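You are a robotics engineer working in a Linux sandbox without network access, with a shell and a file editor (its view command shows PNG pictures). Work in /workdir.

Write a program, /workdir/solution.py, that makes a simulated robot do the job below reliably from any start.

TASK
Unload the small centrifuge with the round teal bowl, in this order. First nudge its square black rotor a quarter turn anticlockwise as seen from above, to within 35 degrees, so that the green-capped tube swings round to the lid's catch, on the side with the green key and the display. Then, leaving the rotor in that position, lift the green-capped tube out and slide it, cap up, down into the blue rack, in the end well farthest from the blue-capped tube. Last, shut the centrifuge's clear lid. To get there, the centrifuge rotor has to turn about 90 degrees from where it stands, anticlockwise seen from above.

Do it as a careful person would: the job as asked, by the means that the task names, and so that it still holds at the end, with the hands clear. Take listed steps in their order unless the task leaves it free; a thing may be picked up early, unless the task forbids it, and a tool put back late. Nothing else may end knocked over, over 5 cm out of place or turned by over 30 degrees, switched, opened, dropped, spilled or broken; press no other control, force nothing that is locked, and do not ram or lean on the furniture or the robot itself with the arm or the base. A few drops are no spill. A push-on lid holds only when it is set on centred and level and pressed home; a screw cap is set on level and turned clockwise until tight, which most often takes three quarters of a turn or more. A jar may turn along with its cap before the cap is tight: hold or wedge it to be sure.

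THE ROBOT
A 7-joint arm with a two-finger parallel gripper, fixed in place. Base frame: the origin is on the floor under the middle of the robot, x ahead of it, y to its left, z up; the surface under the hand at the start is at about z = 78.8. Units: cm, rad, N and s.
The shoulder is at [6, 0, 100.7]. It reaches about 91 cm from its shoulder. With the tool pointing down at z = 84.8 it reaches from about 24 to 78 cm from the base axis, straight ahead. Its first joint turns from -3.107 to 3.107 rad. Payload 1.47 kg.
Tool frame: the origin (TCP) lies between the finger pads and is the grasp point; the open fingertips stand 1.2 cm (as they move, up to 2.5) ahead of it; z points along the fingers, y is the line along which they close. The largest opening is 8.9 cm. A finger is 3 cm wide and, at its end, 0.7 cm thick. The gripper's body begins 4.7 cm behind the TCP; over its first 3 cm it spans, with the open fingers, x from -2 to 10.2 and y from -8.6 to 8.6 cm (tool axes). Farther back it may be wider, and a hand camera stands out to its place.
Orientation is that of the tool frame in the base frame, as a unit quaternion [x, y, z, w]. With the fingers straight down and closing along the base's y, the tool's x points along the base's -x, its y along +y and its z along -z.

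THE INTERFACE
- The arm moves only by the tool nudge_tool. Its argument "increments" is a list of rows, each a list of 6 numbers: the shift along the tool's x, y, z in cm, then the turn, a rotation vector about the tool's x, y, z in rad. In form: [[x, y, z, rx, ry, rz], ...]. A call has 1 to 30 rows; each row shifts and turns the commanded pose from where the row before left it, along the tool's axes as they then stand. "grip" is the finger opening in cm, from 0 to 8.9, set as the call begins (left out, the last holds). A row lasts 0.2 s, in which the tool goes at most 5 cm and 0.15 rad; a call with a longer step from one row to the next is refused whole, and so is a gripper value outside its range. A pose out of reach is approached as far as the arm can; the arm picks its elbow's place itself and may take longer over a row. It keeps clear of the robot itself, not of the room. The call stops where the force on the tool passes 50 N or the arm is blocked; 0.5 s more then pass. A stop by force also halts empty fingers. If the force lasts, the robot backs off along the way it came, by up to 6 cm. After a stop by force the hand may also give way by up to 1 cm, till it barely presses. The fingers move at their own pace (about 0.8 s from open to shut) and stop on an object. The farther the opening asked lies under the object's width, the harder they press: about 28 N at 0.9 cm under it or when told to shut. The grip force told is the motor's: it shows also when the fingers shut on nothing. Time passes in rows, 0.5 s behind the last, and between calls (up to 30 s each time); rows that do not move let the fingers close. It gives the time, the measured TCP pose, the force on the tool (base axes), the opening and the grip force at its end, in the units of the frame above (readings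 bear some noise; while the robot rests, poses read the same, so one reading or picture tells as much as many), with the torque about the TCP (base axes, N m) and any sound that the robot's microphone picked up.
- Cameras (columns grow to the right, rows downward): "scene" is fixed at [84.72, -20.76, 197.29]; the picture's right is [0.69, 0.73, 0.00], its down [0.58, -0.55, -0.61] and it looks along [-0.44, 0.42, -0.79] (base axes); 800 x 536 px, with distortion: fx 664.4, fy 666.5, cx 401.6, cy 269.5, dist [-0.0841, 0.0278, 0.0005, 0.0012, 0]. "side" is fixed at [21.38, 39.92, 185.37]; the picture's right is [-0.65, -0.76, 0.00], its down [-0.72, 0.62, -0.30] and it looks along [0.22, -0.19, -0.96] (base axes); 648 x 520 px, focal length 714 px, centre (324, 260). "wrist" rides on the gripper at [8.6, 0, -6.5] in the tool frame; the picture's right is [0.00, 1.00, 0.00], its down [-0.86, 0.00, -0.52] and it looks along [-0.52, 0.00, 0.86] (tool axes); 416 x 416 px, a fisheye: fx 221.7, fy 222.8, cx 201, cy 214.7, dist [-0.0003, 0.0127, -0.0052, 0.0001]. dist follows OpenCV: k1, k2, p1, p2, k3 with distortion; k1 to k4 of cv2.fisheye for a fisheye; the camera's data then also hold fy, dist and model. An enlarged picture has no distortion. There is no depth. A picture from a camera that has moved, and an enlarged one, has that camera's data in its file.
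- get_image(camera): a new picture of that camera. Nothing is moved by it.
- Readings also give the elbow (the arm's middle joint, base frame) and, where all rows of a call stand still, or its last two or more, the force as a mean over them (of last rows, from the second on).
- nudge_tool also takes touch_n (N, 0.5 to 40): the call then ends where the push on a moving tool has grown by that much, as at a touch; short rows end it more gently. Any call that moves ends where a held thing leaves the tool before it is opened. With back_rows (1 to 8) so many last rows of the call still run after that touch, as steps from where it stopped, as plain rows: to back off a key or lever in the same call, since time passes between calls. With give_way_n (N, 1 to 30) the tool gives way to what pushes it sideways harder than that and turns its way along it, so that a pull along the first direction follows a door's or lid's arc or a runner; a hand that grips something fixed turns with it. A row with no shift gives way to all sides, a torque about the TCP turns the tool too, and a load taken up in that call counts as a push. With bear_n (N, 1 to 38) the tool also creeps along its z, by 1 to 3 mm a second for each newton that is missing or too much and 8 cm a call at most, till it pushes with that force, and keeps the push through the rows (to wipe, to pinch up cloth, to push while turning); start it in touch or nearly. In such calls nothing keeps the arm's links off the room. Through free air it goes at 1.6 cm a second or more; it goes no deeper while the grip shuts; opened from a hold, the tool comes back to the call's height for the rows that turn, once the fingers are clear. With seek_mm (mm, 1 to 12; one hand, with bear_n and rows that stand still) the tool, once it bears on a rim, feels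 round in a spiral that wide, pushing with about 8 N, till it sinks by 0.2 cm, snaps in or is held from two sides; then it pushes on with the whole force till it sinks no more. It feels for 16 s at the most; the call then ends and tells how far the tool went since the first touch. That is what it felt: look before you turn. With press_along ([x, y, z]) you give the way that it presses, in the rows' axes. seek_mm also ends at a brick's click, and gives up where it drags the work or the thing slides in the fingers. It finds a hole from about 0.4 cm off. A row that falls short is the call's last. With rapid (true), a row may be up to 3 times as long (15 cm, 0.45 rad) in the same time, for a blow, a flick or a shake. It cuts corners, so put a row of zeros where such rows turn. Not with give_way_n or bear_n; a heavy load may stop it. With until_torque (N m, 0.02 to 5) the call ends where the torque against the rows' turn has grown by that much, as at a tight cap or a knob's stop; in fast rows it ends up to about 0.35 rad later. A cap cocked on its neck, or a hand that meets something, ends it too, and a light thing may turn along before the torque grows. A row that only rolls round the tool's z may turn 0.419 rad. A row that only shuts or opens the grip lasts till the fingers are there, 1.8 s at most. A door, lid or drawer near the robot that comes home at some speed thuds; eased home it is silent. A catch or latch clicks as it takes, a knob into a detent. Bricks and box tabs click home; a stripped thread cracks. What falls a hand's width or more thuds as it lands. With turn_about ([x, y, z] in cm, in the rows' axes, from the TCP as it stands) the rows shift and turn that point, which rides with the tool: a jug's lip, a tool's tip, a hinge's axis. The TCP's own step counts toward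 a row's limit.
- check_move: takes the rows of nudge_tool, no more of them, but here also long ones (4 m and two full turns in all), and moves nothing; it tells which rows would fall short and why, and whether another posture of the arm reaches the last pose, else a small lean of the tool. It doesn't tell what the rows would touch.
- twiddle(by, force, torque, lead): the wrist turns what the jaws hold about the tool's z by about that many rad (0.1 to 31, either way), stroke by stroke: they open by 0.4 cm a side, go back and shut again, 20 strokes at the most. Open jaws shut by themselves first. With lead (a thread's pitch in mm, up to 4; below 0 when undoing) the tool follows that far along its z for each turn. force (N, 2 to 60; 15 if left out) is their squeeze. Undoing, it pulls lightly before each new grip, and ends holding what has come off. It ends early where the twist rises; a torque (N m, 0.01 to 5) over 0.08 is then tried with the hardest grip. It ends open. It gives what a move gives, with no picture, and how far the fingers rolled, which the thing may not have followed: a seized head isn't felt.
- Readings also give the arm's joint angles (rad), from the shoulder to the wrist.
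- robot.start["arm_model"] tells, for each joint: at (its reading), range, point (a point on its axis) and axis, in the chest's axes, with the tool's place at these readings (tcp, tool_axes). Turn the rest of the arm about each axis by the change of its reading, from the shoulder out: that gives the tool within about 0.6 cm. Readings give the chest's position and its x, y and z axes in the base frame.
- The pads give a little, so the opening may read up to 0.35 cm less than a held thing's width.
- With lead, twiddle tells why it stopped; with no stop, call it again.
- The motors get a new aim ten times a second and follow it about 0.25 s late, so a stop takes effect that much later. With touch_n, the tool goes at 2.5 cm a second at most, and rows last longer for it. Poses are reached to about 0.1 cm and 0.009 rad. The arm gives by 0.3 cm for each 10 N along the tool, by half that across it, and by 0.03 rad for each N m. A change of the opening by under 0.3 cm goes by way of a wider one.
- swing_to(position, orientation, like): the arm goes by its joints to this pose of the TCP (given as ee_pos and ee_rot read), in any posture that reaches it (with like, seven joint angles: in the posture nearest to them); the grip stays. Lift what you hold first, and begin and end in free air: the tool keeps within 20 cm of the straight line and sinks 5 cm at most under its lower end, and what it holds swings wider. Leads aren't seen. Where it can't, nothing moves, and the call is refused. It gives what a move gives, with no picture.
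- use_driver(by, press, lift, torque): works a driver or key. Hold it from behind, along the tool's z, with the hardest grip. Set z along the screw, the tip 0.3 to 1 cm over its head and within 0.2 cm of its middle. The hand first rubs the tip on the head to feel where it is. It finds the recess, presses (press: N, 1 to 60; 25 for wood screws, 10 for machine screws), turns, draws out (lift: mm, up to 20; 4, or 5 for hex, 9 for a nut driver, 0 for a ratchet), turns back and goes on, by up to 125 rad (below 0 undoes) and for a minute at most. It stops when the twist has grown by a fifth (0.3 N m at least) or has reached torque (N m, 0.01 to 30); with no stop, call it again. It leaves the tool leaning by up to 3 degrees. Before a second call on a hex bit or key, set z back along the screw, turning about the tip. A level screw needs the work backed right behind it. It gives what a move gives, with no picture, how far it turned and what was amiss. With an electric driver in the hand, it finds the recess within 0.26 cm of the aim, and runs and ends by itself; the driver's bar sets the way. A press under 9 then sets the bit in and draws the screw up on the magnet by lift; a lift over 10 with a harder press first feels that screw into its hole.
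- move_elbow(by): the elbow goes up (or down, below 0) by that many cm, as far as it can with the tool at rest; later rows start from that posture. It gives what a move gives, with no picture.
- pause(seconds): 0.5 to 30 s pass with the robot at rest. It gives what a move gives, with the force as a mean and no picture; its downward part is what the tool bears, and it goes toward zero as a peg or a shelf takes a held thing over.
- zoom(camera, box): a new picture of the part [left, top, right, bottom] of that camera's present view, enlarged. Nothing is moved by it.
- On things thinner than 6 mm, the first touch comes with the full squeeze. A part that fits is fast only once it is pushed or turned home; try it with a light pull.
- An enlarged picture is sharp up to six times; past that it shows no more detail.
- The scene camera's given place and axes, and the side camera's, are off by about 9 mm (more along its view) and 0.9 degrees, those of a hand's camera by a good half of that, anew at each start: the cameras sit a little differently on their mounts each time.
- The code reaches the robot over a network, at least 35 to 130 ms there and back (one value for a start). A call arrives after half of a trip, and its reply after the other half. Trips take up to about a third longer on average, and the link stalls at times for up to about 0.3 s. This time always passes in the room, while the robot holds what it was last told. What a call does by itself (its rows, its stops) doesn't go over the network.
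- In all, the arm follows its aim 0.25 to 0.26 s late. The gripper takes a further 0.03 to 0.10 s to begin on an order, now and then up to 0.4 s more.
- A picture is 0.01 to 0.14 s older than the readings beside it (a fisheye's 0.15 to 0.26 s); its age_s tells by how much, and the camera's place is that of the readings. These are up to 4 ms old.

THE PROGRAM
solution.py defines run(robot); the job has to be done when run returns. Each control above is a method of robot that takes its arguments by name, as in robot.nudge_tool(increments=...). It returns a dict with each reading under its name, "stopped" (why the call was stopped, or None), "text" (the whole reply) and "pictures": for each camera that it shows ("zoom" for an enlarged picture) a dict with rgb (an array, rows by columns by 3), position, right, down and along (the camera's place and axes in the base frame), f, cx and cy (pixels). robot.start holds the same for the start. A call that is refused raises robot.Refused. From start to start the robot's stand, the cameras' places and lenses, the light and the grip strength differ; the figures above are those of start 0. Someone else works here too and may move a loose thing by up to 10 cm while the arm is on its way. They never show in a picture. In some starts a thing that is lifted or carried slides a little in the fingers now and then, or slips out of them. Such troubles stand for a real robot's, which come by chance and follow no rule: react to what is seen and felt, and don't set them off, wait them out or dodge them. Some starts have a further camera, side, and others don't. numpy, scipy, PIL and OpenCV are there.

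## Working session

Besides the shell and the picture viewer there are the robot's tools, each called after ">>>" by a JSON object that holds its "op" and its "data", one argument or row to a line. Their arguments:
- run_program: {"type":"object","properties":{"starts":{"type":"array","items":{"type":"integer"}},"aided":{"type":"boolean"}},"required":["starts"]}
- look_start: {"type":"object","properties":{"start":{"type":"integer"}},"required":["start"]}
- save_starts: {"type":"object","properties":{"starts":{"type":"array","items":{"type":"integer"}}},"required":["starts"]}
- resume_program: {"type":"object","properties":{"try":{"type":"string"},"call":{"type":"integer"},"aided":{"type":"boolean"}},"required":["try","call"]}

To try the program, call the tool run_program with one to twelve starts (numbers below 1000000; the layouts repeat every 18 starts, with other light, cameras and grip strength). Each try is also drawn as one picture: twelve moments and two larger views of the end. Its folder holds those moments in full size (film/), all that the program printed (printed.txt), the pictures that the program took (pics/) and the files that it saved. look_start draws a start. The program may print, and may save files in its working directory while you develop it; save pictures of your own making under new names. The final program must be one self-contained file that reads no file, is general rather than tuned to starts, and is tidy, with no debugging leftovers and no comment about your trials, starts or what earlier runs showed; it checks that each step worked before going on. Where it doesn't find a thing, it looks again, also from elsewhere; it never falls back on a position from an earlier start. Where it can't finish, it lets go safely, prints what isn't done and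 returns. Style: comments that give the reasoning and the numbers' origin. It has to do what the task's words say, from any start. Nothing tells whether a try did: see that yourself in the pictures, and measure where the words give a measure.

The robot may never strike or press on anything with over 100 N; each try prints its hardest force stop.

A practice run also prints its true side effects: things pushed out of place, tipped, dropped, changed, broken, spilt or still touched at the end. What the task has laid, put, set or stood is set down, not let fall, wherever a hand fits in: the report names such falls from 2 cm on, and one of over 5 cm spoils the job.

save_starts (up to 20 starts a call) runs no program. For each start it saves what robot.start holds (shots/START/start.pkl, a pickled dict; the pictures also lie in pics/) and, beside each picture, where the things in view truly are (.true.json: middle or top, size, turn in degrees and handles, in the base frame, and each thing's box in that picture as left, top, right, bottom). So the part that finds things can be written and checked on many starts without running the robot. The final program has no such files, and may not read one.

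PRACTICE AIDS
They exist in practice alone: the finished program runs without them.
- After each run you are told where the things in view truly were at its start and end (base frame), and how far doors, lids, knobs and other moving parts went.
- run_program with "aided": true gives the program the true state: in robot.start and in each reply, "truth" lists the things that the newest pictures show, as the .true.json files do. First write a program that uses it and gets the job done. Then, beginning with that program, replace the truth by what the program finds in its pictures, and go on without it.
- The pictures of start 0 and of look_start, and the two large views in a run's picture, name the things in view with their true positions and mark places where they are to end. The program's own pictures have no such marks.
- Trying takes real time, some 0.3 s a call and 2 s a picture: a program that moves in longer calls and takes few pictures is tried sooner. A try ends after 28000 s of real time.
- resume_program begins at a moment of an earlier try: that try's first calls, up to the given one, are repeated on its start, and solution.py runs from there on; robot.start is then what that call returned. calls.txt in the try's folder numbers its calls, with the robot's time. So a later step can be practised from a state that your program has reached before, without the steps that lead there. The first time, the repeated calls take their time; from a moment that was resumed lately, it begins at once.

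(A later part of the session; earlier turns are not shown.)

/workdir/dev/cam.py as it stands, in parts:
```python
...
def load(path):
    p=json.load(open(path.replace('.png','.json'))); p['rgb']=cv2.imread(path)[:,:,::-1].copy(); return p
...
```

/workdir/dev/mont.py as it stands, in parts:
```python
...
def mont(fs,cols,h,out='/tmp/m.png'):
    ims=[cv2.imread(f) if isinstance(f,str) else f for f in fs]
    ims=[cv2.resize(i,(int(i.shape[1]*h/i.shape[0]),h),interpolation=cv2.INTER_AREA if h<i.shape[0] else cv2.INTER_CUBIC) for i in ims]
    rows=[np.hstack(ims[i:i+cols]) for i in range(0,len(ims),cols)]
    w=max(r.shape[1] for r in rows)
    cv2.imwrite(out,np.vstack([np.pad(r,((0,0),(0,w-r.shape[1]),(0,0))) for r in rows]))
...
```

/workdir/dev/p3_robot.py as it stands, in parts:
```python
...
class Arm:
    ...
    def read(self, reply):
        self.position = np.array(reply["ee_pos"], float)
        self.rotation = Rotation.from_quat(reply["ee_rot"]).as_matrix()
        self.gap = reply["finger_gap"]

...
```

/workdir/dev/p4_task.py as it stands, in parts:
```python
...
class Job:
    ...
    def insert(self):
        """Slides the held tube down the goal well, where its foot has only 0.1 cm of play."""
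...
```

```bash
cd /workdir; cat dev/p4_task.py; cat dev/harness.py
```

```text
# ---------------------------------------------------------------- the job

HIGH = BENCH + 36       # a height for the TCP at which the fingertips clear the open lid by 4 cm
AJAR = 3.4              # an opening that passes the cap and still fits into the bowl
ROTOR_TOLERANCE = deg(10)   # well inside the task's 35 degrees

# The rack: the middle of the goal well's mouth, and the direction from there to the blue cap.
Rack = namedtuple("Rack", "well direction")


def within_wrist_range(heading, place):
    """The nearest heading that the last joint allows over place, with room to roll back by 110 degrees."""
    outward = bearing(place - SHOULDER)
    return outward + np.clip(wrap(heading - outward - deg(50)) + deg(50), deg(-45), deg(152))


class Job:
    def __init__(self, robot):
        self.arm = Arm(robot)
        self.cameras = Cameras(robot, self.arm)
        self.hub = None         # the middle of the rotor's top
        self.front = None       # the direction from there to the catch
        self.rack = None
        self.sightings = []

    # ------------------------------------------------------------ getting about

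    def hop(self, position, rotation, **options):
        """Goes up, over the open lid and down again."""
        level = max(HIGH + (4 if self.holding() else 0), position[2])
        self.arm.rise(level)
        self.arm.go(at_height(position, level), rotation, **options)
        if position[2] < level:
            self.arm.go(position, rotation)

    def look_down_on(self, place):
        """Puts the wrist camera straight above place, with the shut fingers on the robot's side."""
        rotation = pointing_down(bearing(place - SHOULDER) + deg(45))
        self.hop(at_height(place - CAMERA_OUT * rotation[:, 0], HIGH), rotation, grip=0)

    def guesses(self, spotter, near=None):
        """Yields rough places of a thing: from each camera, and then again with the arm elsewhere."""
        for lookout in (None, deg(80), deg(40), deg(0)):
            if lookout is not None:
                self.hop(at_height(SHOULDER + polar(38, lookout), HIGH + 5), pointing_down(lookout + deg(60)))
            for name in self.cameras.names:
                yield from spotter(self.cameras.look(name), near)

    def holding(self):
        return 1.2 < self.arm.gap < 2.4

    # ------------------------------------------------------------ the centrifuge

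    def find_centrifuge(self):
        """Finds the hub and the catch, with the wrist camera straight above the bowl."""
        height = BENCH + ROTOR_TOP if self.hub is None else self.hub[2]
        for guess in self.guesses(spot_bowl, self.hub):
            rim = at_height(guess, height + RIM_OVER_ROTOR)
            for _ in range(3):
                self.look_down_on(rim)
                view = self.cameras.look()
                rim = find_rim(view, rim, 13)
                if rim is None or level_distance(rim, view.origin) < 3:
                    break
            front = None if rim is None else find_front(self.cameras.zoom(rim, 10), rim)
            if front is not None:
                self.hub, self.front = at_height(rim, height), front
                return
        raise Trouble("no camera shows the centrifuge")

    def work_pose(self, roll, lift):
        """The TCP over the rotor's front well. With no roll the camera faces away from the lid."""
        heading = within_wrist_range(self.front, self.hub) - roll
        return self.hub + polar(ROTOR_WELL_ORBIT, self.front, lift), pointing_down(heading)

    def survey(self):
        """Sees the rotor's wells from three poses, which fixes the camera's mount and the hub."""
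        for _ in range(3):
            self.find_centrifuge()
            self.sightings = []
            # The first look is from above; the others differ in height and by a quarter roll.
            for pose in (None, self.work_pose(0, 14), self.work_pose(deg(90), 11)):
                if pose is not None:
                    self.arm.go(at_height(pose[0], self.arm.aim[0][2]), pose[1])
                    self.arm.go(*pose)
                view = self.cameras.zoom(self.hub + 2 * UP, 9)
                rim = find_rim(view, self.hub + RIM_OVER_ROTOR * UP, 2.5)
                centres, places = ([], []) if rim is None else find_rotor_wells(view, rim - RIM_OVER_ROTOR * UP)
                if len(centres) < 2:
                    break
                rays = unit(centres - view.origin) @ view.axes.T
                self.sightings.append((self.arm.position, self.arm.rotation, rays, places))
                self.hub, misfit = self.cameras.mount.fit(self.sightings, at_height(rim, BENCH + ROTOR_TOP), 0.2)
            # Views of a thing that stood still agree to 0.02 cm.
            if len(self.sightings) == 3 and misfit < 0.06:
                return
        raise Trouble("the views of the rotor don't agree")

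    def see_rotor(self):
        """Measures the hub afresh. Gives the wells' turn and the green cap's direction (or None)."""
        for _ in range(3):
            view = self.cameras.zoom(self.hub + 2 * UP, 8.5)
            centres, places = find_rotor_wells(view, self.hub)
            if len(centres) >= 2:
                hub, angle, misfit = fit_pattern(centres, places)
                if misfit < 0.1 and level_distance(hub, self.hub) < 1:
                    self.hub = hub
                    cap = find_cap(view, hub + (CAP_OVER_ROTOR - 0.4) * UP, ROTOR_WELL_ORBIT + 1)
                    if cap is None:
                        return angle, None
                    # The wells give the exact angle; the cap only tells which well is the tube's.
                    return angle, angle + np.pi / 2 * round((bearing(cap - hub) - angle) / (np.pi / 2))
            self.find_centrifuge()
            self.hop(*self.work_pose(0, 11))
        raise Trouble("the rotor's wells don't show")

    def turn_rotor(self):
        self.survey()
        for _ in range(4):
            _, tube = self.see_rotor()
            if tube is None:
                raise Trouble("no green cap shows in the rotor")
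            # Anticlockwise, unless a stroke has overshot.
            sweep = wrap(self.front - tube - np.pi / 2) + np.pi / 2
            if abs(sweep) < ROTOR_TOLERANCE:
                return
            self.stroke_rotor(tube, min(sweep, deg(100)))
        raise Trouble("the rotor doesn't follow the fingers")

    def stroke_rotor(self, tube, sweep):
        """Sets the shut fingertips on the rotor, a quarter turn ahead of the tube, and swings them round."""
        heading = within_wrist_range(self.front, self.hub) - max(sweep, 0)

        def pose(angle, z):
            tip = self.hub + polar(ROTOR_WELL_ORBIT, tube + np.pi / 2 + angle)
            return at_height(tip, z), pointing_down(heading + angle)

        contact = self.hub[2] + TIP
        self.arm.go(*pose(0, contact + 6), grip=0)
        self.arm.go(*pose(0, contact + 2), touch_n=6)
        if not self.arm.feel_down(contact - 2, 3):
            raise Trouble("the fingertips don't find the rotor")
        # The touch gives the rotor's height better than the views did, and with it the mount.
        if abs(contact - self.arm.position[2]) > 0.3: log("contact", contact, self.arm.position[2])
        contact = self.arm.position[2]
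        self.hub[2] = contact - TIP
        if self.sightings:
            self.cameras.mount.fit(self.sightings, self.hub, 0.03)
            self.sightings = []
        angles = np.linspace(0, sweep, 2 + int(abs(sweep) / deg(5)))[1:]
        self.arm.follow([pose(angle, contact) for angle in angles], bear_n=4)
        self.arm.resync()
        self.arm.rise(contact + 6)
        self.arm.go(*self.work_pose(0, 11))

    # ------------------------------------------------------------ the tube

    def take_from_rotor(self):
        for _ in range(3):
            _, tube = self.see_rotor()
            if tube is None:
                raise Trouble("no green cap shows in the rotor")
            # The fingertips stop 0.25 cm over the rotor, so that the pads take the whole cap.
            grasp = self.hub + polar(ROTOR_WELL_ORBIT, tube, TIP + 0.25)
            _, rotation = self.work_pose(0, 0)
            self.arm.go(grasp + 3.5 * UP, rotation, grip=AJAR)
            if not self.arm.feel_down(grasp[2], 4, step=0.4):
                self.arm.grip(0)
                if self.holding():
                    # Slowly while the tube is in its well, then till its foot is 3 cm over the rim.
                    self.arm.rise(grasp[2] + 4, step=0.6)
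                    self.arm.rise(grasp[2] + 10, step=1.5)
                    return
            self.arm.grip(AJAR)
            self.arm.rise(grasp[2] + 8)
        raise Trouble("the fingers don't get hold of the tube")

    def see_hold(self, foot_too=False):
        view = self.cameras.zoom_on_fingers()
        hold = find_hold(view) if self.holding() else None
        if hold is None:
            raise Trouble("the tube isn't in the fingers")
        hold = refine_foot(view, hold) if foot_too else hold
        if abs(hold.top[2] - 0.55) > 0.25 or abs(hold.top[0]) > 0.35 or abs(hold.foot[0]) > 0.6: log("hold", hold.top, hold.foot)
        return hold

    def find_rack(self):
        near = None if self.rack is None else self.rack.well
        for guess in self.guesses(spot_rack, near):
            rotation = pointing_down(bearing(guess - SHOULDER) + deg(90))
            self.hop(at_height(guess, BENCH + 26), rotation)
            if self.see_rack(guess):
                return
        raise Trouble("no camera shows the rack")

    def see_rack(self, near):
        """Looks for the rack from where the hand is. Tells whether it showed."""
        rough = outline_rack(self.cameras.look(), at_height(near, self.hub[2] - ROTOR_TOP + RACK_TOP))
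        return rough is not None and self.measure_rack(Rack(*rough))

    def measure_rack(self, rack):
        view = self.cameras.zoom(rack.well + polar(RACK_PITCH, rack.direction), 6.5)
        centres, places = find_rack_wells(view, *rack)
        if len(centres) < 2:
            return False
        well, direction, misfit = fit_pattern(centres, places)
        if self.rack is not None and level_distance(well, self.rack.well) > 0.3: log("rack", len(centres), well, np.degrees(direction), misfit)
        if misfit < 0.12:
            self.rack = Rack(well, direction)
        return misfit < 0.12

    def rack_pose(self, hold, lift):
        """The pose that stands the tube upright over the well, its foot lift over the mouth.

        The camera looks along the rack, turned by 25 degrees so that the blue cap hides no well.
        """
        axis = hold.foot - hold.top
        rotation = pointing_down(within_wrist_range(self.rack.direction + deg(25), self.rack.well))
        rotation = rotation @ turn([0, -np.arctan2(axis[0], axis[2]), 0])
        return self.rack.well + lift * UP - rotation @ hold.foot, rotation

    def carry_to_rack(self, hold):
        """Brings the tube to 6 cm over the goal well, which is 3 cm over the blue cap."""
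        for _ in range(3):
            position, rotation = self.rack_pose(hold, 6)
            if level_distance(self.arm.position, self.hub) < 10:
                # Out sideways first, so that the hand passes the open lid at a distance.
                side = polar(1, self.front + np.pi / 2)
                self.arm.go(self.arm.aim[0] + 15 * np.sign(side @ (position - self.hub)) * side, step=2.5)
            self.arm.rise(position[2])
            self.arm.go(at_height(position, self.arm.aim[0][2]), rotation, step=2.5)
            self.arm.go(position, rotation, step=2.5)
            expected = self.rack.well
            if not self.see_rack(expected):
                self.find_rack()
            if level_distance(self.rack.well, expected) < 1.5:
                return
        raise Trouble("the rack doesn't stay in one place")

    def insert(self):
        """Slides the held tube down the goal well, where its foot has only 0.1 cm of play."""
        hold = self.see_hold()
        self.carry_to_rack(hold)
        # A foot that lands on the mouth's edge is lifted and aimed again: first at the middle,
        # because the arm's own scatter is as large as the play, then round about it.
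        for offset in [np.zeros(3)] * 4 + [polar(r, a) for r in (0.1, 0.2) for a in deg([0, 180, 60, 240, 120, 300])]:
            self.arm.go(*self.rack_pose(hold, 1.2), step=1.0, touch_n=4)
            if not self.measure_rack(self.rack):
                self.carry_to_rack(hold)
                continue
            hold = self.see_hold(foot_too=True)
            self.arm.go(*self.rack_pose(hold, 0.25), step=0.5)
            self.arm.steer(hold.foot, self.rack.well + self.arm.rotation @ offset)
            mouth = self.rack.well[2] - (self.arm.rotation @ hold.foot)[2]
            self.arm.feel_down(mouth - 0.6, 2.5)
            if self.arm.position[2] < mouth - 0.3:
                self.arm.feel_down(mouth - RACK_WELL_DEPTH - 0.5, 6)
            log("depth", mouth - self.arm.position[2])
            # The cap's height tells the depth even if the tube has slid in the fingers.
            cap = self.arm.position + self.arm.rotation @ self.see_hold().top
            if cap[2] < self.seat()[2] + 0.4:
                return
            self.arm.rise(mouth + 1.2, step=0.5)
        raise Trouble("the tube doesn't go into the well")

    def seat(self):
        """Where the top of the cap is when the tube stands in the goal well."""
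        return self.rack.well + (TUBE_LENGTH - RACK_WELL_DEPTH) * UP

    def tube_in_rack(self):
        """From over the goal well: does the green cap show at its seat?"""
        if not self.see_rack(self.rack.well):
            self.find_rack()
        # The middle of the cap's outline lies 0.4 cm under its top.
        middle = self.seat() - 0.4 * UP
        return find_cap(self.cameras.zoom(middle, 4), middle, 0.5) is not None

    def move_tube(self):
        self.find_rack()
        self.hop(*self.work_pose(0, 11))
        self.take_from_rotor()
        self.insert()
        self.arm.grip(AJAR)
        self.arm.rise(self.arm.position[2] + 9, step=1.5)
        if not self.tube_in_rack():
            raise Trouble("the tube doesn't stand in the well")

    # ------------------------------------------------------------ the lid

    def lid_pose(self, angle):
        """The shut fingertips 1 cm behind the lid's tab, when the lid is open by angle.

        Behind the upright lid they lean outwards by up to 27 degrees, for the arm's reach.
        """
        hinge = self.hub + polar(-HINGE_BACK, self.front, HINGE_OVER_ROTOR)
        axis = polar(1, self.front - np.pi / 2)
        tip = hinge + turn(angle * axis) @ polar(TAB_REACH, self.front, 1.0)
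        rotation = turn(-angle / 4 * axis) @ pointing_down(self.front - np.pi / 2)
        return tip - TIP * rotation[:, 2], rotation

    def shut_lid(self):
        for _ in range(3):
            self.find_centrifuge()
            self.see_rotor()
            # The lid opens to 100 degrees.
            self.hop(*self.lid_pose(deg(108)))
            self.arm.follow([self.lid_pose(angle) for angle in deg(np.arange(104, 0, -4))], touch_n=10)
            home = self.hub[2] + HINGE_OVER_ROTOR + TIP
            pressed = self.arm.feel_down(home - 1, 6) and abs(self.arm.position[2] - home) < 0.3
            self.look_down_on(self.hub)
            tab = self.hub + np.array([[polar(r, self.front + a, HINGE_OVER_ROTOR) for a in deg([-6, 0, 6])]
                                       for r in (7.3, 7.6, 7.9)])
            seen = painted(self.cameras.zoom(self.hub, 11).sample(tab), TEAL).mean()
            if pressed and seen > 0.6:
                return
            log("lid", pressed, seen)
        raise Trouble("the lid doesn't stay shut")


def log(*things):
    with np.printoptions(precision=2, suppress=True):
        print(*[round(t, 3) if isinstance(t, float) else t for t in things])


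def run(robot):
    job = Job(robot)
    steps = [("turn the rotor", job.turn_rotor), ("move the tube", job.move_tube), ("shut the lid", job.shut_lid)]
    for done, (_, step) in enumerate(steps):
        try:
            step()
        except (Trouble, robot.Refused) as why:
            print(f"Not done: {', '.join(name for name, _ in steps[done:])} ({why}).")
            return


# ======== TEST HARNESS (never part of the final program)
import pickle
class Dropper:
    """Lets the tube go after the TCP has travelled `at` cm with it."""
    def __init__(s,robot,at): s.r=robot; s.at=list(at); s.gone=0; s.gap=9; s.start=robot.start; s.Refused=robot.Refused
    def __getattr__(s,n): return getattr(s.r,n)
    def nudge_tool(s,increments,**kw):
        if s.at and 1.2<s.gap<2.4 and 'grip' not in kw:
            for i,row in enumerate(increments):
                s.gone+=np.linalg.norm(row[:3])
                if s.gone>s.at[0]:
                    s.at.pop(0); s.gone=0
                    s.r.nudge_tool(increments=increments[:i+1],**kw); s.r.nudge_tool(increments=[[0]*6],grip=2.5)
                    rep=s.r.nudge_tool(increments=[[0]*6],grip=0); rep['stopped']='the held thing left the tool'; s.gap=rep['finger_gap']
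                    print('DROP at',rep['ee_pos']); return rep
        rep=s.r.nudge_tool(increments=increments,**kw); s.gap=rep['finger_gap']; return rep
def pick(robot,options): return options[KEYS.index(round(robot.start['ee_pos'][0]))%len(options)]
KEYS=[3,21,32,16,20,11,36,28,24,30,17,27,1,12,38]   # starts 0,1,2,3,4,5,7,8,9,10,11,14,15,16,17
```

```bash
cd /workdir; ls runs | tail -30; ls runs/019_start0; cat dev/mont.py; ls dev; python3 - <<'E'
import pickle,glob,numpy as np
for f in sorted(glob.glob('runs/019_start*/L.pkl')):
    d=pickle.load(open(f,'rb'))
    print(f,[ (l['tag']) for l in d['L']])
    for l in d['L']:
        for t in l['truth'] if isinstance(l['truth'],list) else []:
            pass
print(d['L'][0].keys()); print(d['L'][0]['truth'])
E
```

```text
016_start11
016_start12
016_start13
016_start14
016_start15
016_start16
016_start17
016_start18
016_start19
016_start20
016_start9
017_start12
018_start12
018_start12347
018_start260716
018_start377779
018_start4104
018_start500021
018_start650028
018_start731402
018_start88213
018_start993305
019_start0
019_start1
019_start2
019_start3
019_start4
019_start5
019_start7
019_start8
L.pkl
calls.txt
film
film.png
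pics
printed.txt
solution.py
import sys,cv2,numpy as np
def mont(fs,cols,h,out='/tmp/m.png'):
    ims=[cv2.imread(f) if isinstance(f,str) else f for f in fs]
    ims=[cv2.resize(i,(int(i.shape[1]*h/i.shape[0]),h),interpolation=cv2.INTER_AREA if h<i.shape[0] else cv2.INTER_CUBIC) for i in ims]
    rows=[np.hstack(ims[i:i+cols]) for i in range(0,len(ims),cols)]
    w=max(r.shape[1] for r in rows)
    cv2.imwrite(out,np.vstack([np.pad(r,((0,0),(0,w-r.shape[1]),(0,0))) for r in rows]))
if __name__=='__main__': mont(sys.argv[3:],int(sys.argv[1]),int(sys.argv[2]))
build.sh
cam.py
collect.py
colors.py
good_v1.py
harness.py
mont.py
motion.py
p1_vision.py
p2_tube.py
p3_robot.py
p4_task.py
t1.py
t2.py
t3.py
t4.py
t5.py
t6.py
runs/019_start0/L.pkl ['mid', 'hub', 'over', 'close0', 'close1']
runs/019_start1/L.pkl ['mid', 'hub', 'over', 'close0', 'close1']
runs/019_start2/L.pkl ['mid', 'hub', 'over', 'close0', 'close1']
runs/019_start3/L.pkl ['mid', 'hub', 'over', 'close0', 'close1']
runs/019_start4/L.pkl ['mid', 'hub', 'over', 'close0', 'close1']
runs/019_start5/L.pkl ['mid', 'hub', 'over', 'close0', 'close1']
runs/019_start7/L.pkl ['mid', 'hub', 'over', 'close0', 'close1']
runs/019_start8/L.pkl ['mid', 'hub', 'over', 'close0', 'close1']
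dict_keys(['tag', 'full', 'p', 'R', 'truth'])
[{'name': 'centrifuge rotor', 'centre': [33.9, 41.0, 85.8], 'moves': 'turns', 'axis': [0.0, 0.0, 1.0], 'pivot': [33.9, 41.0, 84.8], 'now': 136.5, 'shut_open': [0.0, 360.0]}, {'name': 'sample tube', 'centre': [59.6, 20.3, 79.7], 'size': [1.6, 1.6, 5.6], 'yaw': -114.0, 'tilt': 88, 'foot_top_z': [78.6, 80.8]}, {'name': 'blue rack fourth well', 'top': [52.3, 22.7, 79.2], 'size': [1.7, 1.7], 'yaw': -45.0}, {'name': 'centrifuge lid', 'centre': [39.7, 46.8, 99.6], 'handles': [[40.5, 47.6, 107.0]], 'moves': 'turns', 'axis': [-0.71, 0.71, 0.0], 'pivot': [39.1, 46.2, 91.8], 'now': 98.9, 'shut_open': [0.0, 100.0]}, {'name': 'tube cap', 'centre': [46.7, 28.2, 84.4], 'size': [1.9, 1.9, 1.2], 'yaw': -45.0, 'tilt': 0, 'foot_top_z': [83.7, 85.0]}, {'name': 'sample tube', 'centre': [46.7, 28.2, 82.0], 'size': [1.6, 1.6, 5.6], 'yaw': -45.0, 'tilt': 0, 'foot_top_z': [79.2, 84.8]}, {'name': 'centrifuge start key', 'centre': [30.1, 32.1, 83.5], 'handles': [[30.1, 32.1, 83.7]], 'moves': 'slides', 'axis': [0.0, 0.0, -1.0], 'now': -0.0, 'shut_open': [0.0, 0.2]}, {'name': 'blue tube rack', 'centre': [49.5, 25.5, 80.4], 'size': [11.0, 4.8, 3.2], 'yaw': -45.0, 'tilt': 0, 'foot_top_z': [78.8, 82.0]}, {'name': 'mini centrifuge', 'centre': [32.8, 39.9, 85.2], 'size': [14.4, 19.2, 12.8], 'yaw': -45.0, 'tilt': 0, 'foot_top_z': [78.8, 91.6]}, {'name': 'tube cap', 'centre': [57.5, 21.5, 79.7], 'size': [1.9, 1.9, 1.2], 'yaw': -114.0, 'tilt': 88, 'foot_top_z': [78.5, 81.0]}, {'name': 'tube cap', 'centre': [64.7, 45.9, 85.7], 'size': [1.9, 1.9, 1.2], 'yaw': -75.0, 'tilt': 0, 'foot_top_z': [85.0, 86.3]}, {'name': 'tube cap', 'centre': [66.4, 47.6, 85.7], 'size': [1.9, 1.9, 1.2], 'yaw': -50.0, 'tilt': 0, 'foot_top_z': [85.0, 86.3]}, {'name': 'sample tube', 'centre':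 [64.7, 45.9, 83.3], 'size': [1.6, 1.6, 5.6], 'yaw': -75.0, 'tilt': 0, 'foot_top_z': [80.5, 86.1]}]
```

```bash
cd /workdir; python3 - <<'E'
import pickle,glob,numpy as np,sys,cv2
sys.path.insert(0,'dev')
from mont import mont
ims=[]
for s in (3,4,5,7,8,2):
    d=pickle.load(open(f'runs/019_start{s}/L.pkl','rb'))
    print(s,open(f'runs/019_start{s}/printed.txt').read()[-200:])
    for l in d['L']:
        if l['tag'] in ('over','close0'):
            z=l.get('zoom') or l['full']
            ims.append(cv2.resize(z['rgb'][...,::-1].copy(),(400,400)))
mont(ims,4,400)
E
```

```text
3 DROP at [38.55, 32.58, 100.49]
14 [('sample tube', [38.3, 32.5, 86.1], 1), ('tube cap', [38.3, 32.5, 88.5], 1)]

4 DROP at [40.7, 37.07, 100.26]
17 [('sample tube', [41.5, 31.4, 79.7], 88), ('tube cap', [42.5, 29.3, 79.7], 88)]

5 DROP at [40.89, 29.87, 100.48]
22 [('sample tube', [42.9, 27.4, 79.7], 88), ('tube cap', [43.5, 25.2, 79.7], 88)]

7 DROP at [51.26, 29.14, 100.37]
30 [('sample tube', [51.1, 29.2, 84.8], 0), ('tube cap', [51.1, 29.2, 87.2], 0)]

8 DROP at [52.25, 22.63, 94.4]
41 [('sample tube', [59.6, 20.3, 79.7], 88), ('tube cap', [57.5, 21.5, 79.7], 88)]

2 DROP at [33.45, 37.49, 100.47]
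12 [('sample tube', [33.4, 36.2, 90.2], 26), ('tube cap', [33.4, 35.2, 92.3], 26)]
```

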